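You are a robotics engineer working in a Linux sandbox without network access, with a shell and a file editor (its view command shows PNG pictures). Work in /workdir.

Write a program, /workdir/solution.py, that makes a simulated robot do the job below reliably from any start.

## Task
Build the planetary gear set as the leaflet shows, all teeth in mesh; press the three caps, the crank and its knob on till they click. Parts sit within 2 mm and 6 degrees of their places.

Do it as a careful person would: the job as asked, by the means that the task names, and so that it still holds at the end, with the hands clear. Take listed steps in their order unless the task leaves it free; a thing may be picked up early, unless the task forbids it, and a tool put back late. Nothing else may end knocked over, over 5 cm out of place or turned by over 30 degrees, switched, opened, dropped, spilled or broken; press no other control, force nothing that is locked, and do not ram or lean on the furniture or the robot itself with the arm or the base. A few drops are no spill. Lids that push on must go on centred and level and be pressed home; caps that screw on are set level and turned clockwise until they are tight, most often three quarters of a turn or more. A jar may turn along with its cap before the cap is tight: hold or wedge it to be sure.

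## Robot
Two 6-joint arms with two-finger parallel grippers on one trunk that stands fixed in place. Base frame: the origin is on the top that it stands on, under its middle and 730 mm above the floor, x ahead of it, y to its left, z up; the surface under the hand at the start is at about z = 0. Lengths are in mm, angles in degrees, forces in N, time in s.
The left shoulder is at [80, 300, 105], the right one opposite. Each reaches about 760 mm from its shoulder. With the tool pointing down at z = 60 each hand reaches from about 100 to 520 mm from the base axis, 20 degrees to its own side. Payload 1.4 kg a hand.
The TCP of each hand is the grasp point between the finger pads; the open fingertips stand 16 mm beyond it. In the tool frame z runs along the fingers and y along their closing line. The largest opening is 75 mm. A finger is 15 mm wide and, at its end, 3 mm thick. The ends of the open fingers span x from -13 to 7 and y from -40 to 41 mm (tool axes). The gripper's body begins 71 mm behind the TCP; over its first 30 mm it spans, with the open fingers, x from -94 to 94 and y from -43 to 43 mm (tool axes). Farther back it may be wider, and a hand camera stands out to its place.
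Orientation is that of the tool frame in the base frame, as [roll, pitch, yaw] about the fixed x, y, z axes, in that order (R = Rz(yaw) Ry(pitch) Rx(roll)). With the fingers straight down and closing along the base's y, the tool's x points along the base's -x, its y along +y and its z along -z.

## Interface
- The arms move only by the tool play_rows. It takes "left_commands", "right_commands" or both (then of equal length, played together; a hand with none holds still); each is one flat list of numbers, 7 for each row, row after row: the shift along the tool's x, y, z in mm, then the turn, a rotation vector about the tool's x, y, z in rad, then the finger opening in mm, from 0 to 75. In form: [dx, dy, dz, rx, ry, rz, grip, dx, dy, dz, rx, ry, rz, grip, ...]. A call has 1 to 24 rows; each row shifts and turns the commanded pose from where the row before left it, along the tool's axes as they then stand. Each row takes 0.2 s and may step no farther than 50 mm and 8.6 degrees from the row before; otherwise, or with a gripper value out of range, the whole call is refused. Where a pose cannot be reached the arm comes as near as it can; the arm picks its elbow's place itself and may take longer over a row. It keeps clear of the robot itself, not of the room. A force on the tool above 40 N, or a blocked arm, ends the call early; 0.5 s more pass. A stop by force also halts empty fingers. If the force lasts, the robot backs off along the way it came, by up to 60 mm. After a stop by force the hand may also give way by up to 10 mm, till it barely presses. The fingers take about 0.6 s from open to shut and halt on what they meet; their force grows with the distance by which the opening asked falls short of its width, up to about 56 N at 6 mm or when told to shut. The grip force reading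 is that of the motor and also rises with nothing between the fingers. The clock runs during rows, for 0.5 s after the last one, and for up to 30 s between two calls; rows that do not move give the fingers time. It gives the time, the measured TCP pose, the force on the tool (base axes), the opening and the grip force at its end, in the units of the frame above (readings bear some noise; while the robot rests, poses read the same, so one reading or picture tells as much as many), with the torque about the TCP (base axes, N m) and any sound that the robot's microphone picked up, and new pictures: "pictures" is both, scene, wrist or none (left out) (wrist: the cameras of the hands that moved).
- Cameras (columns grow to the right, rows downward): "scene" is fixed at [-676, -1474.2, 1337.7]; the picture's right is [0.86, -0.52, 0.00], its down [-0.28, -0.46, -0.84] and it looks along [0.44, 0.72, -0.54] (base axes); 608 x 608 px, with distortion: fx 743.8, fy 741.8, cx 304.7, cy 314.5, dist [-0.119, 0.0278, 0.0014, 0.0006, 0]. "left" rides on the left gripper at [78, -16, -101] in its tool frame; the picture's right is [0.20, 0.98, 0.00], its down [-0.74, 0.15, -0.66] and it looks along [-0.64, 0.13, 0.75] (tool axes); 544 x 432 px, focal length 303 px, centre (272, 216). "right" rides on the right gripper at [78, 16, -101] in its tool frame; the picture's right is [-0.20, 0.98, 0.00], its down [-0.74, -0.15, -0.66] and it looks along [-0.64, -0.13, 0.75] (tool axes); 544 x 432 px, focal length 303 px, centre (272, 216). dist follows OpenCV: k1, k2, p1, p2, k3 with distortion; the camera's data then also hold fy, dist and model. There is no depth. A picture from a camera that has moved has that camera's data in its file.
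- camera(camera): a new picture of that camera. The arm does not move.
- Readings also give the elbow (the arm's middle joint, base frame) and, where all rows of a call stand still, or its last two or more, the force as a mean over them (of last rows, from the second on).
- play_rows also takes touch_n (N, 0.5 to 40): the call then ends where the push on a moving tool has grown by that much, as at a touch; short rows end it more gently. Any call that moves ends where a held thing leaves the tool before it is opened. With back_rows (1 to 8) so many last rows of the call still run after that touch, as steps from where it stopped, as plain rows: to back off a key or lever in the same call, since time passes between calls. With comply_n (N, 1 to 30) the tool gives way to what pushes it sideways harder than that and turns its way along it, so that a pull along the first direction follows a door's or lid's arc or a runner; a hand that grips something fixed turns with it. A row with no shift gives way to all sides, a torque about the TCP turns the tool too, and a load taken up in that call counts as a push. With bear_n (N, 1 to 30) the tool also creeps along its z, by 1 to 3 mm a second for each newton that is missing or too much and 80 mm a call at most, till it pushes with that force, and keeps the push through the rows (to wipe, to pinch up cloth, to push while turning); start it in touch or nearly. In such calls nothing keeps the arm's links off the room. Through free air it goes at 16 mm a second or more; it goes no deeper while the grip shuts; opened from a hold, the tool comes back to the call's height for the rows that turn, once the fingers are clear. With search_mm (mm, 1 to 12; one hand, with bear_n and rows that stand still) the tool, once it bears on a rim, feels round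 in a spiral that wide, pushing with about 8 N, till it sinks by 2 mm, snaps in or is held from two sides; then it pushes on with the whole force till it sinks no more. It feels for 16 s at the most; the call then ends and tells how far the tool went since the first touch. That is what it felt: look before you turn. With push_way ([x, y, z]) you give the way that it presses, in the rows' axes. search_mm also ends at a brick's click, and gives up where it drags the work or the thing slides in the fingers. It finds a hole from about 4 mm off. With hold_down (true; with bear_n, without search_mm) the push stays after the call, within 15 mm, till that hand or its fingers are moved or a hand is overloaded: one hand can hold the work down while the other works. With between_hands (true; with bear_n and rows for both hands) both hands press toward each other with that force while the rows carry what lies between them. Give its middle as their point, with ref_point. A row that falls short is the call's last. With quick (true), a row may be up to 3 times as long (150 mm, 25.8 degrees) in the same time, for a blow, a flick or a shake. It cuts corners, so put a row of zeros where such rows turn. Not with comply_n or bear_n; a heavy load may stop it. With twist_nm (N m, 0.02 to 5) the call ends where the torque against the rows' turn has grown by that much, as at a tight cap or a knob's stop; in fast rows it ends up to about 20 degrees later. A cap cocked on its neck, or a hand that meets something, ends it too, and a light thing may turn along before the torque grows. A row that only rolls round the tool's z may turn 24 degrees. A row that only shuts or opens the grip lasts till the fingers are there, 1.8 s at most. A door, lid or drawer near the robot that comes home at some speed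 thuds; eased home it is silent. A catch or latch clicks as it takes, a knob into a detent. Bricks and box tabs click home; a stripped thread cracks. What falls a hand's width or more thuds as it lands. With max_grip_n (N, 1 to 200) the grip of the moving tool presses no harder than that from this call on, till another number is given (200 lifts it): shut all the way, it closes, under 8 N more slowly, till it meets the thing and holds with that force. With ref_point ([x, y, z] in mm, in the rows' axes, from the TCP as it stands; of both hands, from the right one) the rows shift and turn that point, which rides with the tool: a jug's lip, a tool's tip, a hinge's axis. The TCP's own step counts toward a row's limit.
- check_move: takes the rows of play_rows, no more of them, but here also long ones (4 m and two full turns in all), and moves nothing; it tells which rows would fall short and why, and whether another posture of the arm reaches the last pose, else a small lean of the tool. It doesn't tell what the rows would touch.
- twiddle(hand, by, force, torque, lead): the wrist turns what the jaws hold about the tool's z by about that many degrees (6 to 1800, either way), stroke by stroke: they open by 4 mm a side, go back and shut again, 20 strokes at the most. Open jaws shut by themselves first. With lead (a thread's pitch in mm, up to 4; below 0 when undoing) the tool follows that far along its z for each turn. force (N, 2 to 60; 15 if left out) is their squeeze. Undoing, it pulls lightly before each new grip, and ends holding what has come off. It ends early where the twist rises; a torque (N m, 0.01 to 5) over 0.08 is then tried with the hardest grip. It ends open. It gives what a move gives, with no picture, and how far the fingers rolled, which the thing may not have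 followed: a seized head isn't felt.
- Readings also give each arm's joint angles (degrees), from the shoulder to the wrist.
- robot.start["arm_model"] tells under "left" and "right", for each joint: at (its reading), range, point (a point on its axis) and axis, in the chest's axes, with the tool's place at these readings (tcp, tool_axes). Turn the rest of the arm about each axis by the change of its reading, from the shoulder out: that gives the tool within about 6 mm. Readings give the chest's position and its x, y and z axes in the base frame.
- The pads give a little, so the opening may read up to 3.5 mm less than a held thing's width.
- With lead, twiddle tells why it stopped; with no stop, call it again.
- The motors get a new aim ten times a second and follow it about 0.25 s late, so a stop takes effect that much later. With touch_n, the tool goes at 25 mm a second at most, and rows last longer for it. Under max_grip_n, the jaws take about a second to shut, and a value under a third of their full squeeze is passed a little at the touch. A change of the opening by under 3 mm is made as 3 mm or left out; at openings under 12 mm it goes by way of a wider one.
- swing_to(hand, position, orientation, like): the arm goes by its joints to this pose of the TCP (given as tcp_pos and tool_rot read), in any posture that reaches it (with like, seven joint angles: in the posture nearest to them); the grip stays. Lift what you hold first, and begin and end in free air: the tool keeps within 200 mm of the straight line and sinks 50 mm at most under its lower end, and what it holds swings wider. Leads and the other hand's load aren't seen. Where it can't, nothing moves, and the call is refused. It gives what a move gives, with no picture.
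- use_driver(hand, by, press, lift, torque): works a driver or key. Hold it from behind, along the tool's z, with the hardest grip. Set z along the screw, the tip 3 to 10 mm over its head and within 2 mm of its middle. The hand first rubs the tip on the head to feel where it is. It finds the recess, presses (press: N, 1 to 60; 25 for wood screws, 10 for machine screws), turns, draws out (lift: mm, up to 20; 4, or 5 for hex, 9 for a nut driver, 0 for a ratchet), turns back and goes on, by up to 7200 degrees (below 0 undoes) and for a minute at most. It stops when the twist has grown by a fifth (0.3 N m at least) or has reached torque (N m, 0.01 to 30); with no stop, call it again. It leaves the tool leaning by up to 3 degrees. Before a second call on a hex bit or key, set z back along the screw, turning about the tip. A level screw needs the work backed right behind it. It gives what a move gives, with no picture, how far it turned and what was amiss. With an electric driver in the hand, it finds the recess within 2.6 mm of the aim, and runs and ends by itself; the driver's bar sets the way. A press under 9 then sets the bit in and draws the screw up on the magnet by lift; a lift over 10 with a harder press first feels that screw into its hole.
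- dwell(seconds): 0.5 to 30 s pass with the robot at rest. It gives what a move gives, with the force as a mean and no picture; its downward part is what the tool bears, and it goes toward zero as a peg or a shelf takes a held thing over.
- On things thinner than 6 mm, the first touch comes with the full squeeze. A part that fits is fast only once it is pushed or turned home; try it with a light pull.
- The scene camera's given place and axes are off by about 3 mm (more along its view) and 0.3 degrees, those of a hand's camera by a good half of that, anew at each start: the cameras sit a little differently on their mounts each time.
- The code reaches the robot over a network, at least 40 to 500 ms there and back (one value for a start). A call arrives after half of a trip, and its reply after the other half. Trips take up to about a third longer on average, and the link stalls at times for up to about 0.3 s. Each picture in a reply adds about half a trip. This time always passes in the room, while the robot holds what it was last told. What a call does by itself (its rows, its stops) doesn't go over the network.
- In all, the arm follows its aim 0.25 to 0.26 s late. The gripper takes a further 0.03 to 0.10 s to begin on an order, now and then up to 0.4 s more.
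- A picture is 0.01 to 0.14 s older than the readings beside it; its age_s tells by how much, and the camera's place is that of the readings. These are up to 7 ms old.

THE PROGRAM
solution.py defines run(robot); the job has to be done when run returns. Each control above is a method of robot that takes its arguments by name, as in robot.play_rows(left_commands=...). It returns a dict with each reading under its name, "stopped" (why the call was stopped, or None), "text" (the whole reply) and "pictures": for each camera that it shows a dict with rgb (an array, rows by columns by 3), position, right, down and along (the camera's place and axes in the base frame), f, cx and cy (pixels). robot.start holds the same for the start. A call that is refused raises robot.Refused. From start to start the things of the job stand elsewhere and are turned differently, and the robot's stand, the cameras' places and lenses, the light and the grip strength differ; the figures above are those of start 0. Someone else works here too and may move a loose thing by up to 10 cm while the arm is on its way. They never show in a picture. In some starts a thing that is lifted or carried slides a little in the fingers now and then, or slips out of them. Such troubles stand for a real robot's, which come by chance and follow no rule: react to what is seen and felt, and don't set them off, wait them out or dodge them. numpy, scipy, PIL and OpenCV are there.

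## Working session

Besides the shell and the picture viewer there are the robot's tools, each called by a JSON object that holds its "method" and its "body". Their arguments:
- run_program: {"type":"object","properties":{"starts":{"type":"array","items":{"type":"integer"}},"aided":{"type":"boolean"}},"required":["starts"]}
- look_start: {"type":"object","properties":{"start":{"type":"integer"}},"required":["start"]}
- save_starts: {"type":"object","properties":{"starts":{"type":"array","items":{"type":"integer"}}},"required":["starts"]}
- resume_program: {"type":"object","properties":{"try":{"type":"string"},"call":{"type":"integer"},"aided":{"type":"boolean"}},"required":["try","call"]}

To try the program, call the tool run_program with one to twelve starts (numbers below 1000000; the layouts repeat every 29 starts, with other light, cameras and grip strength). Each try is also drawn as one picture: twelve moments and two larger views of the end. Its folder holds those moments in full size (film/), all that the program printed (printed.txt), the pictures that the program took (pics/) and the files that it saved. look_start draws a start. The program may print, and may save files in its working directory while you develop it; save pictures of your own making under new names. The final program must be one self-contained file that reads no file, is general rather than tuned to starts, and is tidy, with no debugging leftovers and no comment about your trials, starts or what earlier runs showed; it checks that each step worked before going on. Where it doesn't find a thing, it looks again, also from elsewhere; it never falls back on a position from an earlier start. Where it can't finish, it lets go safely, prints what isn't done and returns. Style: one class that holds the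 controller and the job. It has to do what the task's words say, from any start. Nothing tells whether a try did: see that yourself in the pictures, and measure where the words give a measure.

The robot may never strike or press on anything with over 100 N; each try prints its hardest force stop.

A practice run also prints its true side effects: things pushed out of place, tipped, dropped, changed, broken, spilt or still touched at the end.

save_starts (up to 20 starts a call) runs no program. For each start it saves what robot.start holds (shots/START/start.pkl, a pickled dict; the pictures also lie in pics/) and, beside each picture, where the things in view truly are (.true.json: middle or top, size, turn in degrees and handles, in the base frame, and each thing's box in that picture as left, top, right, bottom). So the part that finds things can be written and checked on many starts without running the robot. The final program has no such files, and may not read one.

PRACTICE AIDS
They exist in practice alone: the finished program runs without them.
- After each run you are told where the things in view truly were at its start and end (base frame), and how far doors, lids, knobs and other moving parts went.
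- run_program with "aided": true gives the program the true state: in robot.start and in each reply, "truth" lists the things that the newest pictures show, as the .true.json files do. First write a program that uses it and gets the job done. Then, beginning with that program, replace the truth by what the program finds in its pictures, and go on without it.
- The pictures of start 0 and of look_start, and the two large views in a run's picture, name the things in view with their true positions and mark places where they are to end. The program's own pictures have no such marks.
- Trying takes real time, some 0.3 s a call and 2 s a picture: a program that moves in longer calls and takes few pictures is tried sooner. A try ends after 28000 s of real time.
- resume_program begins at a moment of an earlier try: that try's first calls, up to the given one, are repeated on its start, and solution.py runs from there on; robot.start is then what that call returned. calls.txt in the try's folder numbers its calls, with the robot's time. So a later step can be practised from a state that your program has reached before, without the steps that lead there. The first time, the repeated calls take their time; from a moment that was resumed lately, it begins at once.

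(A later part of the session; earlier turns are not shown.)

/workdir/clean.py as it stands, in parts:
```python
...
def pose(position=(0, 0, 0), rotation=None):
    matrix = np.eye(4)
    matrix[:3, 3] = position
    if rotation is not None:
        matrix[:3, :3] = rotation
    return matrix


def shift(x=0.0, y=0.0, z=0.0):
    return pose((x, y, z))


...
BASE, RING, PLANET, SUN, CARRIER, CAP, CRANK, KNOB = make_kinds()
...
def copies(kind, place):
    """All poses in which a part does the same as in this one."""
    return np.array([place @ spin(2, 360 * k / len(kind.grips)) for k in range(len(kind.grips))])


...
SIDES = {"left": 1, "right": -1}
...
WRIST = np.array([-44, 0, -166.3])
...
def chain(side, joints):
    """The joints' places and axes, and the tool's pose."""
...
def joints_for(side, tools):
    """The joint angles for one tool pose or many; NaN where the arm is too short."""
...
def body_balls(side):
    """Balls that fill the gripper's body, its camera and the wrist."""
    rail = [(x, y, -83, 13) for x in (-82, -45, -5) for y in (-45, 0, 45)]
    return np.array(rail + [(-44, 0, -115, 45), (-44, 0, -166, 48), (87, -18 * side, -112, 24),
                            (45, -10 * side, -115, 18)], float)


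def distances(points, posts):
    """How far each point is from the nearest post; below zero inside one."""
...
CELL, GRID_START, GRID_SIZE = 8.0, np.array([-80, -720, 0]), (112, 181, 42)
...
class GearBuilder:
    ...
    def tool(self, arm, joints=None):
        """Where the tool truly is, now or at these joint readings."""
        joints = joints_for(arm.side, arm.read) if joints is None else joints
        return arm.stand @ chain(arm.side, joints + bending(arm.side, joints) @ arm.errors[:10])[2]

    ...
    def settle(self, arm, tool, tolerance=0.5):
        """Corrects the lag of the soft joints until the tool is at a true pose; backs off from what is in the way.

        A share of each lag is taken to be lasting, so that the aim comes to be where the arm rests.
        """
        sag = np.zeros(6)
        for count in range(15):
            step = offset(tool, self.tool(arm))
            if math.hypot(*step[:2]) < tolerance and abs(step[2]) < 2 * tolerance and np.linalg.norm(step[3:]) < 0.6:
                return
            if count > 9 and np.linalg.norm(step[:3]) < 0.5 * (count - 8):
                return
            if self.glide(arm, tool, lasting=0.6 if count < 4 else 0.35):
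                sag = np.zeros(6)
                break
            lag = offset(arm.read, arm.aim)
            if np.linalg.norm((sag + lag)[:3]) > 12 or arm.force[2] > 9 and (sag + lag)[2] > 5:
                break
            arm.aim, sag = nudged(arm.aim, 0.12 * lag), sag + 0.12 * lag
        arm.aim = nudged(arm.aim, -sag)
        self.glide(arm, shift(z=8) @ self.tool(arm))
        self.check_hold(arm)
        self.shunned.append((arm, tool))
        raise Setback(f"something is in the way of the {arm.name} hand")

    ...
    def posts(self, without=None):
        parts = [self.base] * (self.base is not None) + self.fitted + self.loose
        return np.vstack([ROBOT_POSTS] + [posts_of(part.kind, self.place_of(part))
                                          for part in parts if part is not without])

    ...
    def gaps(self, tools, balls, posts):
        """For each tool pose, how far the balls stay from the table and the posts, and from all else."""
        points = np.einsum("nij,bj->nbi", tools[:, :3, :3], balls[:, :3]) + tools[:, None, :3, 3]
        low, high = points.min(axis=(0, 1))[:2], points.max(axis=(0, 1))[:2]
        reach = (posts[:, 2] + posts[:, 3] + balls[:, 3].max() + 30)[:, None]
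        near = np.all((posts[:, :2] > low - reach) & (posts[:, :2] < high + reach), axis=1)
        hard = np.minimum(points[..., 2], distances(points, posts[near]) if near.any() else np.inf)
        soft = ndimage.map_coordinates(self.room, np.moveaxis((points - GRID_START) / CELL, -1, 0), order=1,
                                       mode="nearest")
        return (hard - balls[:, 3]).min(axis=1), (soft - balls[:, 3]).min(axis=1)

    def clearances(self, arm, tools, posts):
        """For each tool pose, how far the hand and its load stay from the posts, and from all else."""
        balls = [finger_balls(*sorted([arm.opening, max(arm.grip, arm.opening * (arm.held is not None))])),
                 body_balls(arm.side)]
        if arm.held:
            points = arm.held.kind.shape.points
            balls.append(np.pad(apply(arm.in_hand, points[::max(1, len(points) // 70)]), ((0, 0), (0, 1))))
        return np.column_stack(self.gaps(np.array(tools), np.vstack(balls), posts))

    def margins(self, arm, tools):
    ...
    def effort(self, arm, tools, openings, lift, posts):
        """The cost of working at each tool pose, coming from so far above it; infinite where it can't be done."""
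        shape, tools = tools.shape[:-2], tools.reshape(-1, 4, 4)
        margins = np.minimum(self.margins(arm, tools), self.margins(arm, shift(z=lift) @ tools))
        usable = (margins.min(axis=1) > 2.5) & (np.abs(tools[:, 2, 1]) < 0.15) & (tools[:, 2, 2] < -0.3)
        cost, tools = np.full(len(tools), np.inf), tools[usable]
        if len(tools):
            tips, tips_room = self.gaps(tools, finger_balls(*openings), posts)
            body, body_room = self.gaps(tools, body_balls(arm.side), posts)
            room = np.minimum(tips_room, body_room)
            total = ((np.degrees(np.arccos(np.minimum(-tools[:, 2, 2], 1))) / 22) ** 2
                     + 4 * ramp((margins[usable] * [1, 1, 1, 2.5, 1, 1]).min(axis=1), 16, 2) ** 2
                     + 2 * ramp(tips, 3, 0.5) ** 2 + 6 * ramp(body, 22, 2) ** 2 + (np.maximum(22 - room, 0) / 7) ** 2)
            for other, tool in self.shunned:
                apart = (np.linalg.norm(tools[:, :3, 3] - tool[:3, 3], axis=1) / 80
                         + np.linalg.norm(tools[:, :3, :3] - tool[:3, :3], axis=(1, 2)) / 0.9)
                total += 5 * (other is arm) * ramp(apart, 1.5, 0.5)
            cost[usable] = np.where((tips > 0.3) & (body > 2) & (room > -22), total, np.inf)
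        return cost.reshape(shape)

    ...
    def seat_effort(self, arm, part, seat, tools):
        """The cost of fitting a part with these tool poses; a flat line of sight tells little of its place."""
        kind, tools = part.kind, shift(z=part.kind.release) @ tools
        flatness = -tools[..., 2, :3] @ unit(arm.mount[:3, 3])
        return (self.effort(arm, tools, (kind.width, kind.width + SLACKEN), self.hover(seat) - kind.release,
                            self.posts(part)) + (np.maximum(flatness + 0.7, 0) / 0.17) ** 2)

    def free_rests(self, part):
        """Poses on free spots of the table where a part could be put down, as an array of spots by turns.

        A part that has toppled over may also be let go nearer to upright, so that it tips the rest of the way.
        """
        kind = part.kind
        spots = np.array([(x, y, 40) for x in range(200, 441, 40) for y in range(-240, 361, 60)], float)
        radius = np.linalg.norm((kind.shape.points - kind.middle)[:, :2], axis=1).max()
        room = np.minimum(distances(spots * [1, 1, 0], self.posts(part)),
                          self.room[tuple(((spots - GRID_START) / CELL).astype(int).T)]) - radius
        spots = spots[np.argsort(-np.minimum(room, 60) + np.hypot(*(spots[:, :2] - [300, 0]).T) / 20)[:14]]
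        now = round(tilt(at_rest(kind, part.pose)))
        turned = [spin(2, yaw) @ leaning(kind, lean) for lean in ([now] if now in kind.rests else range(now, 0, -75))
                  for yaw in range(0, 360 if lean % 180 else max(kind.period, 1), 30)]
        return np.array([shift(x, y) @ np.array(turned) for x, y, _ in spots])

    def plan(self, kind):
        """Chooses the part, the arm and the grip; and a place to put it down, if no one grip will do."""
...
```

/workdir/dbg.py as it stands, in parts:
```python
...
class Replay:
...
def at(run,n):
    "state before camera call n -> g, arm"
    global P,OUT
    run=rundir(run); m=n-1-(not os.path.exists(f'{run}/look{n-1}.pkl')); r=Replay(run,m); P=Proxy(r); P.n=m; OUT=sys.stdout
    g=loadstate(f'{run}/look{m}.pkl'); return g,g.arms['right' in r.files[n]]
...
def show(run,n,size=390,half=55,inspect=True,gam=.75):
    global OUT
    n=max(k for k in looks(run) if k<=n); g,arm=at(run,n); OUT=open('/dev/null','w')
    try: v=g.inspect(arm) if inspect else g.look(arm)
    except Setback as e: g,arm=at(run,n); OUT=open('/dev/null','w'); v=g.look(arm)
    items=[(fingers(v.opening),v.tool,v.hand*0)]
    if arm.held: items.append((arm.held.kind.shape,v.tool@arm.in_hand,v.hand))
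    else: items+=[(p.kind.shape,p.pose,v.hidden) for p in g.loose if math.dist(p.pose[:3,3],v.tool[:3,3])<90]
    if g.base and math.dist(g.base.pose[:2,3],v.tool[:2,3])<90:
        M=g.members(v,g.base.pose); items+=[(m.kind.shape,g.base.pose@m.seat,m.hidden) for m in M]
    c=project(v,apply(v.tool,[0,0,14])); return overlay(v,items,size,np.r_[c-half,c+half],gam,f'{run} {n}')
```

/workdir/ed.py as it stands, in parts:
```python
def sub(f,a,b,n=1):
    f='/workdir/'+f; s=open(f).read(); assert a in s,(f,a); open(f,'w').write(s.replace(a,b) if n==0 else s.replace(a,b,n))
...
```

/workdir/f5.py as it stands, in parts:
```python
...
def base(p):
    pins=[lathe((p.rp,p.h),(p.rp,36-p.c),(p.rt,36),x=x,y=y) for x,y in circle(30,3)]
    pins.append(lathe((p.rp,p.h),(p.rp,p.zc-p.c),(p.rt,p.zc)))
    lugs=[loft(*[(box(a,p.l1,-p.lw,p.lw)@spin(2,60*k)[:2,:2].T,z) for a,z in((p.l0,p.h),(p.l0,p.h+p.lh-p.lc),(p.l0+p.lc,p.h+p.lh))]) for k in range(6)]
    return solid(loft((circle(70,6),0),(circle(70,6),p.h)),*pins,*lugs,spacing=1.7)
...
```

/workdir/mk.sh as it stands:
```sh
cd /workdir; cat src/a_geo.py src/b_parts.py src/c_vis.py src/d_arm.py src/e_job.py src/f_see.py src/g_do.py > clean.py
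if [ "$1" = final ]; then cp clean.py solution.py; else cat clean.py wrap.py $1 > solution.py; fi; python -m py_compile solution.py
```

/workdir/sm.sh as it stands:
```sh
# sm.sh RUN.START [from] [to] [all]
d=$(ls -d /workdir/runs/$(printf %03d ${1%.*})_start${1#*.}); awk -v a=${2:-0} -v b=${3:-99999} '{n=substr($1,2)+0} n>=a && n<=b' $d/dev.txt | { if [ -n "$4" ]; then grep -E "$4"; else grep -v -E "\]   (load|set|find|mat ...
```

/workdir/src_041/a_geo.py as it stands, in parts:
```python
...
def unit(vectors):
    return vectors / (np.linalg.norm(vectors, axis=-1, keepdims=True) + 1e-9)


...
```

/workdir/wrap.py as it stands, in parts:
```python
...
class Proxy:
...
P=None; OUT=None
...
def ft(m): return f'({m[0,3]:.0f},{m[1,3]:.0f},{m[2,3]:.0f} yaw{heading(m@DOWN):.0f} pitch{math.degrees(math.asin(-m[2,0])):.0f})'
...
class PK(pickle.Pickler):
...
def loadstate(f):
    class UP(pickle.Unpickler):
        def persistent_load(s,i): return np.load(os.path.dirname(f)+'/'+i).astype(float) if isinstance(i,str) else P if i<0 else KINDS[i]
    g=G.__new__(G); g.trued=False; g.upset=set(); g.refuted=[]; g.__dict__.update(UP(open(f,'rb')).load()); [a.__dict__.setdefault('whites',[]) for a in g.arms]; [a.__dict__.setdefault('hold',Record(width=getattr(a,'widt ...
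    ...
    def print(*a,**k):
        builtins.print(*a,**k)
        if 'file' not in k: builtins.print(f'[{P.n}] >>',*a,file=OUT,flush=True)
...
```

```bash
cd /workdir && sh sm.sh 42.89 290 345 . | grep -v " mat " | head -40; echo ...; sh sm.sh 42.89 440 570 . | grep -v " mat " | cut -c1-170 | head -90
```

```text
[291 0] PLAN carrier (121.7,84.6 h39.7) left (126,57,17 yaw-80 pitch-0) 
[294 432]   find (121.7,83.9 h39.8) True  
[300 438]   find (121.4,84.1 h39.8) True  
[303 440]   find* (122.2,84.2 h39.9) True 
[310 447]   load [  0.35   0.35   7.94   0.56 -30.75  -0.09] 0.86/230 SLID 
[315 460]   load [ 0.22  0.11 -0.16  0.13 -0.53 -0.02] 0.89/235  
[321] >> Setback: the carrier cannot be fitted as it is held.
[321 467] PLAN carrier (278.7,178.7 h165.0) left (285,157,17 yaw-75 pitch-0) 
[325 475]   find (279.6,179.5 h164.5) True  
[332 482]   find (280.0,180.4 h164.6) True  
[335 484]   find* (280.0,180.3 h164.7) True 
[339 489]   load [ 0.2   0.01 -0.27 -0.24 -0.31 -0.84] 0.97/201  
[343 498]   load [0.02 0.   0.09 0.16 0.27 0.2 ] 0.87/177  
[343 498]   set (344.3,17.5,0.2 h11.3 t0.2) 0.94/88 0.84/220 0.81/88 1.00/11 0.83/112 0.73/62 [-170.2, -75.6, -74.7, -44.1, -89.9] 
...
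[443 629]   load [-0.05  0.1   0.03 -0.03  0.24 -0.06] 1.00/18  [0. 0.]
[443 629]   set (343.4,16.8,0.2 h10.1 t0.2) 0.98/90 0.83/314 0.78/93 0.84/83 0.99/79 0.92/24 0.78/183 0.88/63 [-169.9, -74.8, -74.4, -45.0, -91.8, -119.4] 
[449 634]   set (344.3,16.9 h10.2 t0.3) 0.95/71 0.83/296 0.79/89 0.90/83 0.94/61 0.94/31 0.85/168 0.74/53 [-170.1, -75.1, -74.6, -45.2, -91.0, -119.6] 
[455 640]   set (345.0,17.8,0.2 h10.4 t0.2) 0.90/75 0.85/304 0.81/91 0.91/85 0.95/63 0.89/24 0.84/165 0.69/50 [-170.1, -75.0, -74.3, -45.4, -91.6, -119.6] 
[466 649]   lined (-15.0,-26.0,29.7 h-120.0) (335,-7,55 yaw-110 pitch0) [-0.2   0.36  8.57 -0.    0.05  0.18]
[469 652]   lowered 1.5 [-0.74 -0.62  1.48 -0.06 -0.13 -0.11]
[471 656]       [] 11 z 43.6 F [0.1, 0.7, 17.5] o 12.9  heard: snap
[473 658]   press 20 F [-0.48, 0.55, 17.86] peak [-0.6 -0.6 -6.2] after [ 1.2  0.8 -3.6  0.3  0.3 -0. ] SNAP
[477 662]   set (344.4,17.6,0.1 h10.1 t0.1) 0.96/89 0.82/318 0.84/97 0.87/89 1.00/72 0.93/25 0.80/152 0.79/57 0.91/63 [-170.0, -75.1, -74.4, -45.2, -91.6, -119.6] 
[477 662] SEAT pin cap -0.2 True
[477 662] PLAN pin cap (440.3,-271.6 h20.0) right (439,-272,18 yaw20 pitch-0) 
[482 678]   find (440.3,-271.3 h23.1) True  [0. 0.]
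[488 683]   find (440.1,-271.3 h21.6) True  [0. 0.]
[493 688]   find* (439.9,-271.3 h20.0) True [0. 0.]
[497 693]   load [-0.1  -0.1   0.58 -0.01  0.2   0.11] 1.00/18  [0. 0.]
[500 700]   load [ 0.15  0.38 -0.13 -0.    0.2  -0.59] 1.00/17  [0. 0.]
[500 700]   set (344.3,16.6,-0.1 h9.9 t0.4) 0.71/121 0.90/294 0.59/66 0.93/14 0.87/59 0.84/21 0.85/81 0.81/22 0.58/42 [-169.0, -74.8, -74.4, -43.9, -91.7, -119.7] 
[508 707]   set (344.5,16.0,0.1 h9.7 t0.4) 0.99/168 0.87/248 0.56/59 0.00/0 0.89/56 0.84/16 0.96/48 0.86/6 0.75/41 [-169.0, -74.9, -74.4, -43.6, -91.7, -119.5] 
[518 716]   lined (-15.0,26.0,29.7 h-30.0) (323,39,55 yaw-21 pitch1) [-0.54 -0.41  8.11 -0.07  0.11 -0.12]
[520 719]   lowered 0.8 [ 0.75  0.29  0.77  0.26 -0.12 -0.01]
[522 722]       [] 11 z 47.8 F [1.8, 2.3, 19.8] o 12.7  heard: snap
[524 725]   press 20 F [1.66, 2.57, 20.42] peak [-0.5 -0.4 -4.9] after [-0.2 -0.4 -1.2  0.3  0.3 -0. ] SNAP
[528 728]   set (345.1,15.2,-0.4 h9.9 t0.6) 0.76/129 0.89/296 0.59/68 0.00/0 0.89/62 0.83/19 0.90/77 0.95/35 0.73/35 0.97/65 [-169.1, -75.6, -74.4, -44.0, -91.7, -119.8] 
[528 728] SEAT pin cap -0.6 True
[528 728] PLAN crank (213.7,56.5 h113.3) right (214,55,18 yaw103 pitch-0) 
[531 736]   find (213.8,56.9 h86.5) True UNSEEN 
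[538 744]   find (215.5,55.7 h86.6) True  
[543 749]   find* (215.6,56.2 h86.8) True 
[547 754]   load [ 0.03  0.04  0.23 -0.14  0.26 -0.58] 1.00/34  
[550 761]   load [-0.23  0.17  0.07  0.17  0.95  0.63] 0.97/33  
[550 761]   set (345.3,15.7,0.4 h9.7 t0.4) 0.71/115 0.83/356 0.66/71 0.85/35 0.70/57 0.79/26 0.73/81 0.00/0 0.88/63 0.99/71 [-169.5, -75.0, -71.9, -44.1, -89.7, -119.4] 
[559 769]   set (344.3,16.6,0.7 h9.9 t0.3) 0.68/109 0.88/353 0.63/66 0.89/33 0.66/55 0.74/29 0.81/84 0.00/0 0.90/65 1.00/72 [-169.5, -74.7, -71.8, -44.0, -89.6, -119.3] 
[566 776]   set (343.9,16.9,0.2 h10.0 t0.3) 0.71/115 0.87/348 0.60/65 0.57/20 0.68/57 0.75/27 0.81/78 0.00/0 0.85/61 1.00/72 [-169.5, -75.0, -71.8, -44.2, -89.7, -119.4] 
[568 779]   lined (0.0,0.0,42.0 h0.3) (341,17,70 yaw0 pitch1) [-0.23 -0.22  9.98  0.1   0.17 -0.04]
[570 781]   lowered 1.8 [ 0.32  0.57  1.85  0.18 -0.32 -0.02]
```

```bash
cd /workdir && sh sm.sh 42.89 570 900 . | grep -v " mat " | cut -c1-200 | head -110
```

```text
[570 781]   lowered 1.8 [ 0.32  0.57  1.85  0.18 -0.32 -0.02]
[572 785]       [] 11 z 60.7 F [-0.3, -1.4, 18.8] o 18.9  heard: snap
[574 787]   press 20 F [-1.32, -0.83, 18.77] peak [ 0.7 -0.5 -5.4] after [ 1.2 -0.7 -1.3 -0.1  0.   0.3] SNAP
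[578 791]   set (344.5,16.5,0.2 h9.8) 0.86/128 0.85/375 0.62/69 0.63/19 0.63/51 0.88/29 0.84/86 0.00/0 0.86/62 0.94/68 0.98/85 [-169.6, -74.8, -71.8, -43.8, -89.9, -119.3
[578 791] SEAT crank -0.1 True
[578 791] PLAN crank knob (364.4,-272.1,7.5 h175.4 t90.0) right (366,-252,17 yaw-95 pitch25) 
[581 801]   find (364.4,-274.2,7.5 h175.3 t90.0) True  [ 0.28 -0.28]
[587 806]   find (363.8,-274.9,7.5 h175.8 t90.0) True  [ 0.46 -0.46]
[600 817]   find* (363.7,-275.9,7.5 h175.8 t90.0) True [ 0.67 -0.67]
[607 824]   load [-1.13 -0.2  -0.06  0.03  0.99 -0.48] 1.00/19  [ 0.9 -0.9]
[611 835]   load [-0.05 -0.06 -0.09 -0.02 -1.03  0.46] 0.58/11  [ 1.14 -1.14]
[611 835]   set (342.5,16.7,-0.6 h9.8 t0.1) 1.00/46 0.93/142 0.94/15 0.00/0 0.00/0 0.00/0 1.00/11 1.00/9 0.85/11 0.85/50 0.97/37 [-169.4, -74.8, -71.8, -43.8, -89.9, -119
[620 844]       [] 2 z 93.9 F [1.0, 0.8, 1.7] o 13.8  the right forearm leant on something, up to 4 N
[621 845]       [] 1 z 91.5 F [-3.2, 0.3, 2.1] o 13.8  the right forearm leant on something, up to 5 N
[622 846]       [] 1 z 89.1 F [-4.9, 0.1, 2.7] o 13.8  the right forearm leant on something, up to 11 N
[623 846]       [] 1 z 89.0 F [-1.6, -0.5, 2.0] o 13.8  the right forearm leant on something, up to 6 N
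[624 847]       [] 1 z 89.2 F [-2.9, 0.6, 2.8] o 13.8  the right forearm leant on something, up to 4 N
[628 850]       [] 1 z 89.0 F [-3.7, 0.3, 2.5] o 13.8  the right forearm leant on something, up to 4 N
[629 851]       [] 1 z 88.9 F [-3.7, 0.3, 2.5] o 13.8  the right forearm leant on something, up to 4 N
[630 852]       [] 2 z 91.9 F [-4.9, -0.2, -0.2] o 13.8  the right forearm leant on something, up to 4 N
[630] >> Setback: something is in the way of the right hand.
[634 855]   load [ 0.01  0.12  0.02 -0.   -0.09  0.22] 0.56/10  [ 1.38 -1.38]
[634 855]   set (342.9,16.6,-0.2 h9.8 t0.1) 1.00/50 0.92/153 1.00/11 0.00/0 0.00/0 0.00/0 0.88/7 1.00/10 0.81/13 0.86/49 0.95/37 [-169.4, -74.8, -71.8, -43.8, -89.9, -119
[638 859]   set (343.0,16.5,-0.3 h9.7 t0.1) 1.00/57 0.90/154 0.92/12 0.00/0 0.00/0 0.00/0 1.00/17 1.00/8 0.87/27 0.93/52 0.93/42 [-169.1, -74.8, -71.8, -43.8, -89.9, -119
[650 870]   lined (37.8,0.7,51.0 h120.2) (384,16,82 yaw-63 pitch-65) [ 0.53  0.57 12.97  0.15 -0.43  0.1 ]
[651 871]   lowered 12.5 [ 1.03  0.66 12.47  0.15 -0.43  0.1 ]
[653 873]       [] 1 z 86.2 F [-2.4, 1.1, 1.7] o 13.8  the right forearm leant on something, up to 4 N
[656 876]       [] 3 z 83.1 F [0.4, 0.7, 2.3] o 13.8  the right forearm leant on something, up to 5 N
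[657 876]       [] 1 z 82.7 F [-1.8, 0.6, 1.8] o 13.8  the right forearm leant on something, up to 5 N
[657 876]   lowered 9.0 [ 0.28  0.23  9.03  0.25 -0.61  0.15]
[671 889]   lowered 6.9 [ 1.75  0.45  6.92  0.22 -0.8   0.08]
[677 895]   lowered 7.8 [ 0.    0.01  7.77  0.25 -0.17  0.15]
[685 903]   lowered 8.2 [ 1.21  1.42  8.21  0.3  -0.75 -0.02]
[690 908]   lowered 7.2 [-0.31  0.04  7.2   0.12 -0.32  0.18]
[696 914]   lowered 8.3 [ 1.77  0.43  8.29  0.77 -0.38 -0.17]
[704 922]   lowered 8.0 [ 1.95  1.05  8.03  0.41 -0.75 -0.02]
[716 932]   lowered 5.4 [ 0.82  0.22  5.41  0.22 -0.32  0.09]
[721 938]   lowered 9.2 [ 0.27  0.12  9.18  0.54 -0.51  0.16]
[726 943]   lowered 8.2 [ 1.55  0.74  8.23  0.43 -0.37 -0.2 ]
[728] >> Setback: the crank knob did not go on.
[732 954]   load [-0.05  0.16  0.11  0.    1.21  0.53] 1.00/19  [ 1.62 -1.62]
[739] >> Setback: the crank knob cannot be fitted as it is held.
[739 962] PLAN crank knob (205.8,8.9,7.5 h-30.4 t90.0) left (199,-2,18 yaw-120 pitch-0)  rest (191.3,-5.0,7.5 h120.0 t90.0)
[745 985]   find (204.5,9.6,7.5 h-29.4 t90.0) True  [ 1.58 -1.58]
[752 992]   find (205.1,9.5,7.5 h-29.9 t90.0) True  [ 1.5 -1.5]
[761 1000]   find* (204.7,9.4,7.5 h-30.0 t90.0) True [ 1.46 -1.46]
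[767 1007]   load [-0.86  0.04  0.32 -0.   -0.35  1.04] 1.00/43  [ 1.53 -1.53]
[771 1018]   load [ 0.06 -0.06 -0.1   0.01  0.04  0.16] 1.00/43  [ 1.68 -1.68]
[780 1029] PLAN crank knob (191.7,-5.6,7.5 h119.9 t90.0) left (210,5,16 yaw-150 pitch30) 
[784 1042]   find (191.2,-6.0,7.5 h120.9 t90.0) True  [ 1.78 -1.78]
[793 1051]   find (190.8,-6.2,7.5 h120.6 t90.0) True  [ 2. -2.]
[797 1055]   find* (190.8,-6.2,7.5 h120.6 t90.0) True [ 2. -2.]
[801 1060]   load [-0.23  0.03 -0.01 -0.    0.35  1.05] 0.79/15  [ 2.23 -2.23]
[806 1074]   load [ 0.25 -0.26  0.03  0.08 -0.62  0.25] 0.95/19  [ 2.45 -2.45]
[806 1074]   set (343.1,17.3,-0.3 h10.0 t0.2) 1.00/75 0.91/192 0.71/10 0.65/11 0.75/18 0.00/0 0.80/20 0.00/0 0.85/55 0.74/53 1.00/45 [-169.8, -74.8, -71.8, -43.8, -89.9, 
[811 1079]   set (342.8,16.6,-0.4 h10.0 t0.1) 1.00/73 0.88/190 0.65/11 0.59/10 0.88/22 0.00/0 1.00/28 0.88/7 0.89/54 0.78/56 0.98/51 [-169.8, -74.8, -71.8, -41.4, -89.9, 
[817 1085]   lined (37.4,-1.4,51.0 h-106.5) (383,31,83 yaw71 pitch-60) [ 0.1   0.31 11.11  0.09 -0.07 -0.04]
[820 1088]   lowered 0.9 [ 0.54 -0.49  0.94 -0.12 -0.68  0.01]
[822 1092]       [] 11 z 69.6 F [0.2, 0.1, 19.5] o 13.8  heard: snap
[824 1094]   press 20 F [1.11, -0.58, 20.07] peak [ 2.3  0.8 -9.3] after [ 1.4  0.8 -0.6  0.   0.4  0.5] SNAP
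[827 1102] OVERSEE left (354,26,96 yaw45 pitch-10)
[829 1103]   set (343.0,17.0,0.1 h9.9 t0.2) 0.99/150 0.86/502 0.85/72 0.93/51 0.97/173 1.00/22 0.94/84 0.00/0 0.99/71 0.82/59 0.93/75 0.82/75 [-169.8, -74.1, -72.8, -42.9
[829 1103] SEAT crank knob -0.0 True
[831 1106]   set (342.9,17.0,0.1 h9.8 t0.2) 0.99/147 0.85/487 0.79/67 0.91/49 0.97/175 1.00/21 0.96/75 0.00/0 0.99/71 0.85/61 0.91/75 0.83/76 [-169.7, -74.1, -73.0, -42.8
[831 1106] TURN 31.9
[835 1118]   set (342.6,16.4,-0.2 h9.7 t0.2) 0.87/150 0.85/320 0.70/56 0.53/47 0.79/22 0.67/18 0.88/69 1.00/18 0.93/38 0.93/67 1.00/67 0.99/91 [-169.1, -72.3, -73.0, -39.
[842 1125]   set (343.3,17.1,-0.0 h9.8 t0.4) 0.98/166 0.86/269 0.80/63 0.54/48 0.68/15 0.87/27 0.83/65 1.00/19 0.96/47 0.79/57 0.82/36 0.99/91 [-169.3, -72.7, -73.0, -39.
[850 1136]   train 31.3 -> error 1.0
[852 1137]   set (343.8,16.6,-0.1 h10.3 t0.4) 0.71/107 0.87/307 0.70/63 0.71/56 0.00/0 0.92/35 0.83/40 0.00/0 0.00/0 0.88/63 0.90/56 1.00/27 [-178.4, -100.7, -102.1, -70.
[853 1140]   train 0.8 -> error 0.9
[855 1141]   set (343.6,16.2,-0.1 h10.4 t0.4) 0.70/105 0.88/319 0.70/60 0.66/48 1.00/10 0.79/30 0.84/43 0.00/0 0.00/0 0.90/65 0.89/54 1.00/27 [-179.1, -103.0, -102.2, -71
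[857 1145]   turned 0.1
[859 1146]   set (343.4,15.9,-0.6 h10.2 t0.5) 0.90/137 0.87/381 0.65/60 0.63/46 1.00/23 0.91/31 0.88/44 0.00/0 0.00/0 0.96/69 0.88/58 0.91/84 [-178.8, -102.7, -101.4, -71
[861] >> The set is built.
[861 1155] END
```

```bash
cd /workdir && grep -c "leant" runs/0[2-4]*/dev.txt | grep -v ":0" ; grep -h "leant" runs/0[2-4]*/dev.txt | sed 's/.*  the /the /' | sort | uniq -c | sort -rn | head -20; ls runs/042_start89/film; sed -n 1,90p src/d_arm.py
```

```text
runs/042_start89/dev.txt:11
      6 the right forearm leant on something, up to 4 N
      3 the right forearm leant on something, up to 5 N
      1 the right forearm leant on something, up to 6 N
      1 the right forearm leant on something, up to 11 N
00_0s.png
01_36s.png
02_74s.png
03_137s.png
04_194s.png
05_276s.png
06_385s.png
07_533s.png
08_736s.png
09_861s.png
10_1007s.png
11_1155s.png
# ---------------------------------------------------------------- the arms

SIDES = {"left": 1, "right": -1}
# The joints' ranges and stiffness, and the wrist's place in the tool's axes.
LOWEST = np.array([-148, -88, 24, -88, 2, -118.0])
HIGHEST = np.array([173, 118, 175, 88, 178, 118.0])
STIFFNESS = np.array([80, 80, 80, 10, 10, 10]) * 1000 * np.pi / 180  # N mm per degree
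WRIST = np.array([-44, 0, -166.3])
# What the readings miss: six joint offsets, four joints' sag in degrees per N m, the shift and lean of the stand.
ERROR_SPREAD = np.array([1, 1, 1, 3, 3, 3, 0.1, 0.15, 0.6, 0.5, 1.5, 1.5, 1.5, 0.3, 1])
# A finger's sections: z, back, front and thickness, in the tool's axes.
FINGER = np.array([(-71, -60, 9, 24), (-44.5, -47, 7.7, 19.3), (-13, -26.8, 7, 6.9), (8, -11.8, 6.8, 3.5),
                   (12.2, -7, 7.5, 2), (15, -4.7, 5.2, 1.7)])


def chain(side, joints):
    """The joints' places and axes, and the tool's pose."""
    links = [shift(60, 300 * side, 105) @ spin(2, -side * joints[0]), shift(20) @ spin(1, joints[1]),
             shift(z=264) @ spin(1, joints[2] - 90), shift(245, 0, 60) @ spin(1, joints[3] - 90),
             shift(z=-74) @ spin(0, side * (joints[4] - 90)), spin(2, side * joints[5])]
    frames = np.array(list(accumulate(links, np.matmul)))
    axes = frames[np.arange(6), :3, [2, 1, 1, 1, 0, 2]] * np.array([-side, 1, 1, 1, side, side])[:, None]
    return frames[:, :3, 3], axes, frames[5] @ pose(WRIST) @ DOWN


def joints_for(side, tools):
    """The joint angles for one tool pose or many; NaN where the arm is too short."""
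    x, y, z = np.moveaxis(tools[..., :3, 3] + tools[..., :3, :3] @ WRIST - [60, 300 * side, 105], -1, 0)
    bearing = np.arctan2(y, x)
    cos, sin = np.cos(bearing)[..., None], np.sin(bearing)[..., None]
    link = tools[..., :3, :3] * [-1, 1, -1]
    ahead, across = cos * link[..., 0, :] + sin * link[..., 1, :], cos * link[..., 1, :] - sin * link[..., 0, :]
    pitch = np.arctan2(ahead[..., 2], link[..., 2, 2])
    out, up = np.hypot(x, y) - 20 + 74 * np.sin(pitch), z + 74 * np.cos(pitch)
    forearm = math.hypot(245, 60)
    bend = (out ** 2 + up ** 2 - 264 ** 2 - forearm ** 2) / (2 * 264 * forearm)
    bend = np.arccos(np.where(np.abs(bend) <= 1, bend, np.nan))
    shoulder = np.arctan2(out, up) - np.arctan2(forearm * np.sin(bend), 264 + forearm * np.cos(bend))
    elbow = bend + math.atan2(60, 245)
    return np.degrees(np.stack([-side * bearing, shoulder, elbow, pitch + np.pi - shoulder - elbow,
                                np.pi / 2 - side * np.arcsin(np.clip(across[..., 2], -1, 1)),
                                side * np.arctan2(across[..., 0], across[..., 1])], -1))


def bending(side, joints):
    """How the first ten of an arm's errors turn its joints in this posture."""
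    places, axes, tool = chain(side, joints)
    centres = np.vstack([(places[1:4] + places[2:5]) / 2, places[4], apply(tool, [-35, 0, -100])])
    weights = np.array([1.47, 0.98, 0.47, 0.4, 0.9])[:, None] * [0, 0, -9.81e-3]
    torques = [np.cross(centres[j - 1:] - places[j], weights[j - 1:]).sum(axis=0) @ axes[j] for j in range(1, 5)]
    return np.c_[np.eye(6), np.eye(6)[:, 1:5] * torques]


def fingers(opening):
    return solid(*[loft(*[(box(back, front, *sorted([way * opening / 2, way * (opening / 2 + thick)])), z)
                          for z, back, front, thick in FINGER]) for way in (1, -1)], spacing=2)


def finger_balls(narrow, wide):
    """Balls (x, y, z, radius) on the skin of the room that the fingers take between two openings."""
    balls = []
    for z in (15.3, 12, 8, 2, -5, -13, -24, -36, -50):
        back, front, thick = (np.interp(z, FINGER[:, 0], FINGER[:, k]) for k in (1, 2, 3))
        balls += [(x, way * y, z, 0 if z > -10 else 2) for x in np.linspace(back, front, 3 if z > 10 else 4)
                  for y in (narrow / 2, wide / 2 + thick) for way in (1, -1)]
    return np.array(balls)


def body_balls(side):
    """Balls that fill the gripper's body, its camera and the wrist."""
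    rail = [(x, y, -83, 13) for x in (-82, -45, -5) for y in (-45, 0, 45)]
    return np.array(rail + [(-44, 0, -115, 45), (-44, 0, -166, 48), (87, -18 * side, -112, 24),
                            (45, -10 * side, -115, 18)], float)


def distances(points, posts):
    """How far each point is from the nearest post; below zero inside one."""
    x, y, z = np.moveaxis(points[..., None].astype(np.float32), -2, 0)
    posts = posts.astype(np.float32)
    beside = np.abs(np.hypot(x - posts[:, 0], y - posts[:, 1]) - posts[:, 2]) - posts[:, 3]
    above = z - posts[:, 4]
    return np.where(np.minimum(beside, above) > 0, np.hypot(beside, above), np.maximum(beside, above)).min(axis=-1)
```

View /workdir/runs/042_start89/film.png

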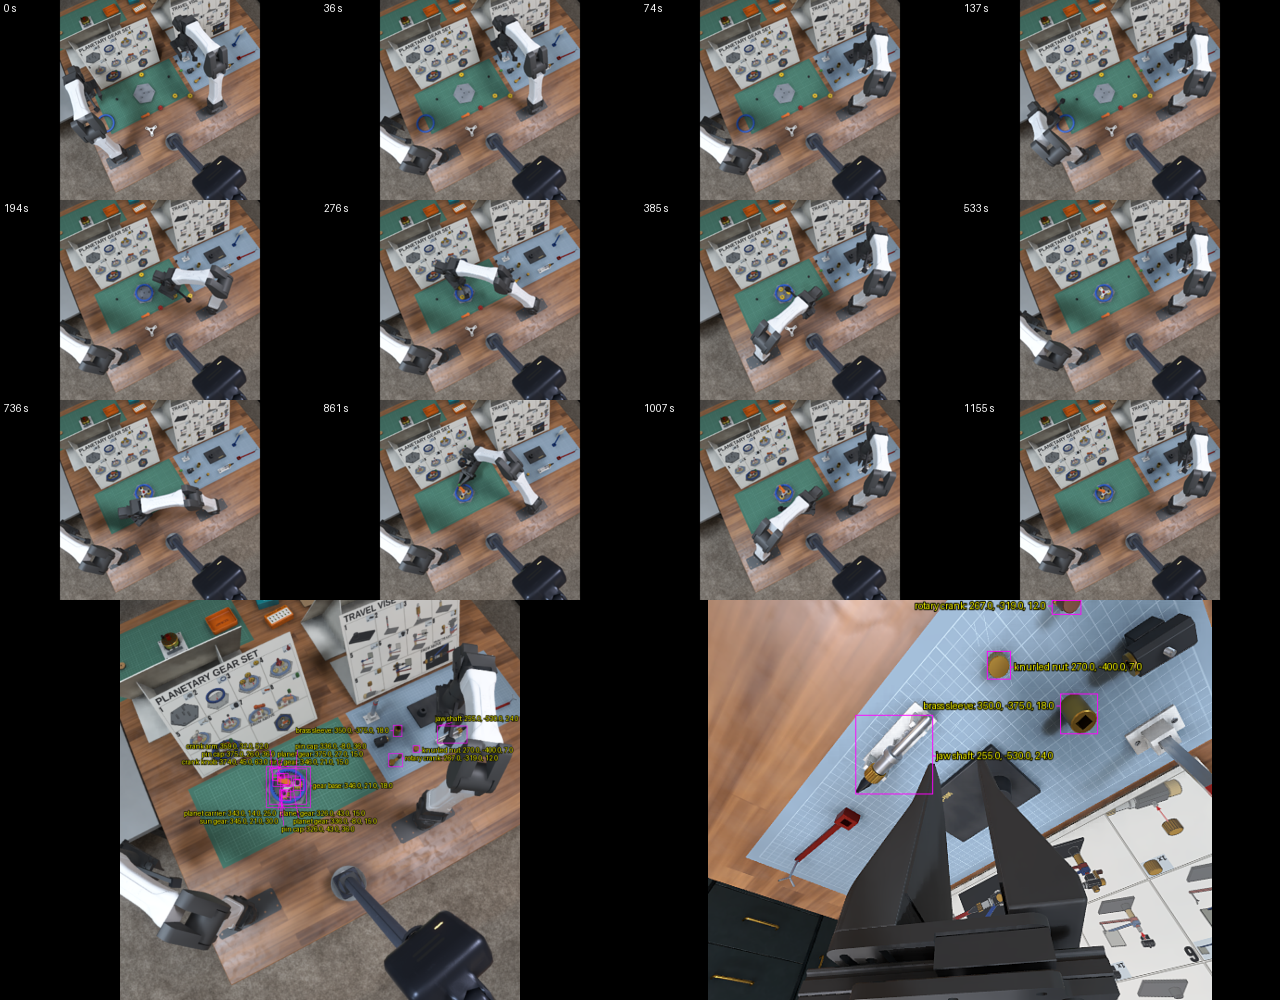

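```bash
cd /workdir && python - <<'E'
import cv2
a=cv2.imread('runs/042_start89/film/09_861s.png'); print(a.shape)
h,w=a.shape[:2]; c=a[int(h*.1):int(h*.65),int(w*.3):int(w*.9)]
cv2.imwrite('v/a.png',cv2.resize(c,None,fx=900/c.shape[1],fy=900/c.shape[1],interpolation=cv2.INTER_CUBIC))
E
cat > z3.py <<'E'
from dbg import *
np.set_printoptions(precision=1,suppress=True,floatmode='fixed')
L=pickle.load(open('runs/042_start89/log.pkl','rb'))
for n in (619,620,622,630,656,671): print(n,L[n]['right_joint angles'],L[n]['right_elbow'],L[n]['right_tcp_pos'], [l for l in L[n]['text'].split('\n') if 'leant' in l])
g,arm=at('42.89',638)
j=joints_for(arm.side,arm.read); print(j); pl,ax,t=chain(arm.side,j); print(pl)
def room(p): return ndimage.map_coordinates(g.room,((np.array(p)-GRID_START)/CELL).T,order=1,mode='nearest')
print(room(pl)); print(g.gaps(np.array([g.tool(arm)]),body_balls(arm.side),g.posts(arm.held)))
print(g.gaps(np.array([shift(z=-12)@g.tool(arm)]),body_balls(arm.side),g.posts(arm.held)))
E
python z3.py
```

```text
(400, 640, 3)
619 [22.8, 44.5, 0.0, 80.8, 60.8, 24.5, 83.7] [249.0, -219.8, 293.0] [385.0, 20.7, 98.4] []
620 [22.8, 44.7, 0.0, 81.6, 57.8, 24.3, 83.8] [250.1, -220.1, 293.0] [387.4, 21.7, 93.9] ['the right forearm leant on something, up to 4 N']
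622 [22.8, 45.2, 0.0, 81.9, 57.7, 24.4, 83.9] [251.0, -219.9, 291.0] [386.4, 21.3, 89.1] ['the right forearm leant on something, up to 11 N']
630 [22.8, 45.1, 0.0, 81.4, 59.4, 24.4, 83.6] [251.0, -220.0, 290.9] [385.5, 20.4, 91.9] ['the right forearm leant on something, up to 4 N']
656 [22.7, 45.6, 0.0, 82.8, 56.0, 24.2, 83.9] [252.0, -220.1, 289.9] [386.9, 20.5, 83.1] ['the right forearm leant on something, up to 5 N']
671 [23.0, 45.8, 0.0, 82.9, 55.4, 24.4, 84.3] [252.9, -218.0, 289.0] [386.5, 22.5, 80.7] []
[22.8 45.1 82.6 57.3 24.3 84.1]
[[  60.0 -300.0  105.0]
 [  78.4 -292.3  105.0]
 [ 250.8 -219.9  291.4]
 [ 463.4 -130.8  188.9]
 [ 457.5 -133.3  115.2]
 [ 457.5 -133.3  115.2]]
[175.8 159.4 203.1 106.6  80.9  80.9]
(array([31.0]), array([25.8]))
(array([19.0]), array([20.9]))
```

View /workdir/v/a.png

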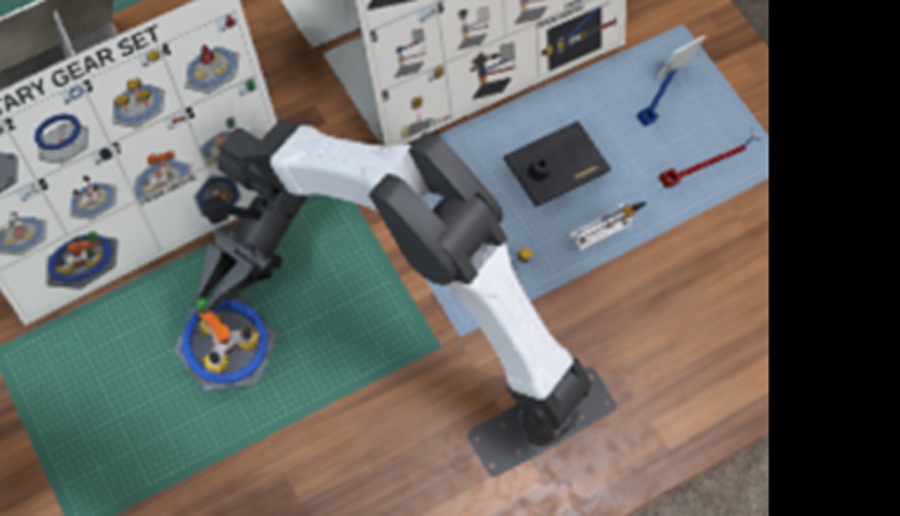

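```bash
cd /workdir && cat > z4.py <<'E'
from dbg import *
np.set_printoptions(precision=0,suppress=True,floatmode='fixed')
out=[]
for run in sorted(glob.glob('runs/0[34]*')):
    if not os.path.exists(run+'/log.pkl') or not os.path.exists(run+'/room1.npy'): continue
    R=np.load(run+'/room1.npy').astype(float); L=pickle.load(open(run+'/log.pkl','rb'))
    room=lambda p: ndimage.map_coordinates(R,((np.array(p)-GRID_START)/CELL).T,order=1,mode='nearest')
    best=None
    for n,e in enumerate(L):
        if e.get('_name')!='play_rows': continue
        h='left' if 'left_commands' in e['_args'] else 'right'; s=SIDES[h]
        t=pose(e[h+'_tcp_pos'],Rotation.from_euler('xyz',e[h+'_tool_rot'],degrees=True).as_matrix())
        if t[2,3]>112: continue
        j=joints_for(s,t); pl,ax,_=chain(s,j); w=pl[4]; a=ax[4]*s
        r=room([w,w+60*a,w-60*a])
        if best is None or r[1]<best[0]: best=(r[1],run[5:],n,h,r,w,a*10,j)
    out.append(best)
out.sort(key=lambda b:b[0])
for b in out[:16]: print(*b[1:])
E
python z4.py; ls runs/042_start89/room*
```

```text
031_start65 734 left [68. 18. 92.] [489. 369. 128.] [ 9.  1. -5.] [-9. 52. 69. 86. 33. 57.]
038_start82 641 left [ 76.  31. 122.] [507. 123. 119.] [ 9. -4.  1.] [22. 52. 68. 52. 32. 96.]
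032_start68 589 right [ 89.  31. 147.] [ 434. -197.  116.] [ 9.  2. -4.] [15. 42. 90. 74. 34. 60.]
031_start53 580 left [ 94.  39. 149.] [481. 125. 108.] [ 9. -4. -3.] [23. 55. 66. 76. 31. 68.]
041_start83 719 right [ 85.  44. 127.] [ 460. -177.  110.] [9. 3. 3.] [ 17.  38.  97.  28.  29. 112.]
041_start88 607 left [104.  45. 163.] [417. 226. 115.] [ 9. -2. -4.] [12. 38. 98. 70. 37. 61.]
037_start21 64 left [102.  48. 156.] [509. 342. 184.] [10.  1.  0.] [ -5.  43.  69.  67.  89. -30.]
038_start79 69 left [102.  48. 156.] [509. 342. 184.] [10.  1.  0.] [ -5.  43.  69.  67.  89. -30.]
034_start6 65 left [104.  49. 160.] [472. 231. 185.] [10. -2. -0.] [ 10.  36.  82.  63.  87. -32.]
038_start84 76 left [106.  50. 160.] [513. 354. 185.] [10.  1.  0.] [ -7.  45.  67.  68.  87. -24.]
032_start66 621 left [103.  52. 154.] [435. 199. 114.] [10. -3.  1.] [ 15.  35. 101.  41.  33. 100.]
038_start83 69 left [110.  54. 164.] [467. 212. 182.] [10. -2. -0.] [ 12.  36.  83.  63.  91. -12.]
037_start23 72 left [111.  54. 164.] [500. 258. 183.] [10. -1.  0.] [  5.  41.  74.  65.  90. -30.]
037_start25 68 left [111.  54. 166.] [467. 212. 182.] [10. -2. -0.] [ 12.  36.  82.  63.  92. -12.]
038_start86 64 left [111.  55. 165.] [500. 219. 185.] [10. -2. -0.] [10. 43. 70. 68. 89.  9.]
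032_start67 222 right [114.  56. 163.] [ 466. -210.  189.] [10.  2. -1.] [ 12.  37.  79.  70.  99. 101.]
runs/042_start89/room0.npy
```

```bash
cd /workdir && cat > p_c.py <<'E'
exec(open('ed.py').read())
sub(E,'''        soft = ndimage.map_coordinates(self.room, np.moveaxis((points - GRID_START) / CELL, -1, 0), order=1,
                                       mode="nearest")
        return (hard - balls[:, 3]).min(axis=1), (soft - balls[:, 3]).min(axis=1)
''','''        return (hard - balls[:, 3]).min(axis=1), (self.free_room(points) - balls[:, 3]).min(axis=1)

    def free_room(self, points):
        """How far each point is from what is not the job's."""
        cells = np.moveaxis((points - GRID_START) / CELL, -1, 0)
        return ndimage.map_coordinates(self.room, cells, order=1, mode="nearest")

    def motor_room(self, arm, tools):
        """For each tool pose, the free room round the motor that stands out ahead of the wrist."""
        wrists = tools[:, :3, 3] + tools[:, :3, :3] @ WRIST
        across = np.cross(wrists - [60, 300 * arm.side, 0], [0, 0, 1])
        return self.free_room(wrists + 60 * unit(np.cross(across, tools[:, :3, 2]))) - 35
''')
sub(E,'''        return np.column_stack(self.gaps(np.array(tools), np.vstack(balls), posts))
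''','''        hard, soft = self.gaps(np.array(tools), np.vstack(balls), posts)
        return np.c_[hard, np.minimum(soft, self.motor_room(arm, np.array(tools)))]
''')
sub(E,'''            room = np.minimum(tips_room, body_room)
''','''            room = np.min([tips_room, body_room, self.motor_room(arm, tools)], axis=0)
''')
sub(E,'''            if np.linalg.norm((sag + lag)[:3]) > 12 or arm.force[2] > 9 and (sag + lag)[2] > 5:
                break
''','''            pressing = arm.force[2] > 9 and (sag + lag)[2] > 5
            if pressing or np.linalg.norm((sag + lag)[:3]) > 12 or "leant on" in self.reply["text"]:
                break
''')
sub(G,'''        room = np.minimum(distances(spots * [1, 1, 0], self.posts(part)),
                          self.room[tuple(((spots - GRID_START) / CELL).astype(int).T)]) - radius
''','''        room = np.minimum(distances(spots * [1, 1, 0], self.posts(part)), self.free_room(spots)) - radius
''')
E
python p_c.py; sh mk.sh; grep -n "def unit" -A3 src/a_geo.py; cat > z5.py <<'E'
"replan the knob step from saved states: old plan vs new"
from dbg import *
import dbg,re
for run in sorted(glob.glob('runs/0[34]*')):
    if not os.path.exists(run+'/log.pkl') or not os.path.exists(run+'/dev.txt'): continue
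    if not re.search(sys.argv[1],run): continue
    txt=open(run+'/dev.txt').read()
    seen=set()
    for m in re.finditer(r'\[(\d+) \d+\] PLAN (crank knob|crank|pin cap|planet gear|ring gear|sun gear|planet carrier) .*?\) (left|right) (\(.*?\))(.*?)cpu',txt):
        n=int(m.group(1)); f=f'{run}/state{n}.pkl'
        if not os.path.exists(f): continue
        dbg.P=P=Proxy(Replay(run,n)); P.n=n
        dbg.OUT=open('/dev/null','w')
        try:
            g=loadstate(f); kind=next(k for k in KINDS if k.name==m.group(2))
            part,arm,hold,rest=g.plan(kind)
        except Exception as e: print(run,n,m.group(2),'EXC',repr(e)); continue
        new=f'{arm.name} {ft(part.pose@hold.grip)}'; old=f'{m.group(3)} {m.group(4)}'
        if new!=old or (rest is None)!=('None' in m.group(5)): print(run[5:],n,m.group(2),old,'rest' *('None' not in m.group(5)),'->',new,'rest'*(rest is not None))
E
time python z5.py '041|042|038_start8|031_start(65|53)|032_start6[68]' 2>&1 | tail -40
```

```text
83:def unit(vectors):
84-    return vectors / (np.linalg.norm(vectors, axis=-1, keepdims=True) + 1e-9)
85-
86-
038_start82 588 crank knob left (203,117,16 yaw-60 pitch30)  -> left (206,112,19 yaw-60 pitch-0) rest
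038_start83 54 ring gear left (429,238,18 yaw-21 pitch-0)  -> left (421,240,18 yaw-11 pitch-0) 
038_start84 54 ring gear left (466,377,18 yaw-17 pitch-0)  -> left (458,379,18 yaw-7 pitch-0) 
041_start83 54 ring gear left (429,239,18 yaw-21 pitch-0)  -> left (420,241,18 yaw-11 pitch-0) 
042_start89 578 crank knob right (366,-252,17 yaw-95 pitch25)  -> right (366,-251,16 yaw-95 pitch30) 
real	4m36.766s
user	2m45.665s
sys	0m4.808s
```

```bash
cd /workdir && cat > z6.py <<'E'
from dbg import *
import dbg
np.set_printoptions(precision=1,suppress=True,floatmode='fixed')
run='runs/042_start89'; n=578
dbg.P=P=Proxy(Replay(run,n)); P.n=n; dbg.OUT=sys.stdout
g=loadstate(f'{run}/state{n}.pkl'); part,arm,hold,rest=g.plan(KNOB)
seats=copies(KNOB,g.seats(KNOB)[0])
for a in g.arms:
    T=g.base.pose@seats@hold.grip
    c=g.seat_effort(a,part,seats[0],T)
    for i in np.argsort(c)[:3]: print(a.name,ft(T[i]),c[i].round(1),g.motor_room(a,T[i:i+1]),joints_for(a.side,T[i]))
g,arm=at('42.89',638); print(g.motor_room(arm,np.array([g.tool(arm),shift(z=-12)@g.tool(arm)])))
E
python z6.py
```

```text
[578 0] PLAN crank knob (364.4,-272.1,7.5 h175.4 t90.0) right (366,-251,16 yaw-95 pitch30)  rest None cpu 4
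left (383,32,72 yaw86 pitch-60) 10.0 [62.1] [ 16.9  24.3 118.8  16.0  32.3 114.4]
left (385,32,72 yaw71 pitch-60) 12.1 [7.0] [16.3 37.8 95.1 52.0 30.1 84.3]
left (374,24,72 yaw176 pitch-60) inf [267.1] [  60.7   14.4  138.3  -16.3  136.2 -142.8]
right (384,15,72 yaw-79 pitch-60) 10.7 [45.4] [ 23.1  30.7 108.3  20.8  32.2 113.5]
right (386,16,72 yaw-64 pitch-60) 25.8 [-8.0] [22.6 45.3 81.8 58.4 30.2 83.6]
right (374,20,72 yaw-154 pitch-60) inf [251.8] [  56.3   14.4  142.8  -33.3  116.0 -163.6]
[-6.1 -9.2]
```

```bash
cd /workdir && sh mk.sh && python lint.py | tail -5
```

```text
no self outlook
no self margins
no self calibrate_mount
no self follow_part
2009 lines
```

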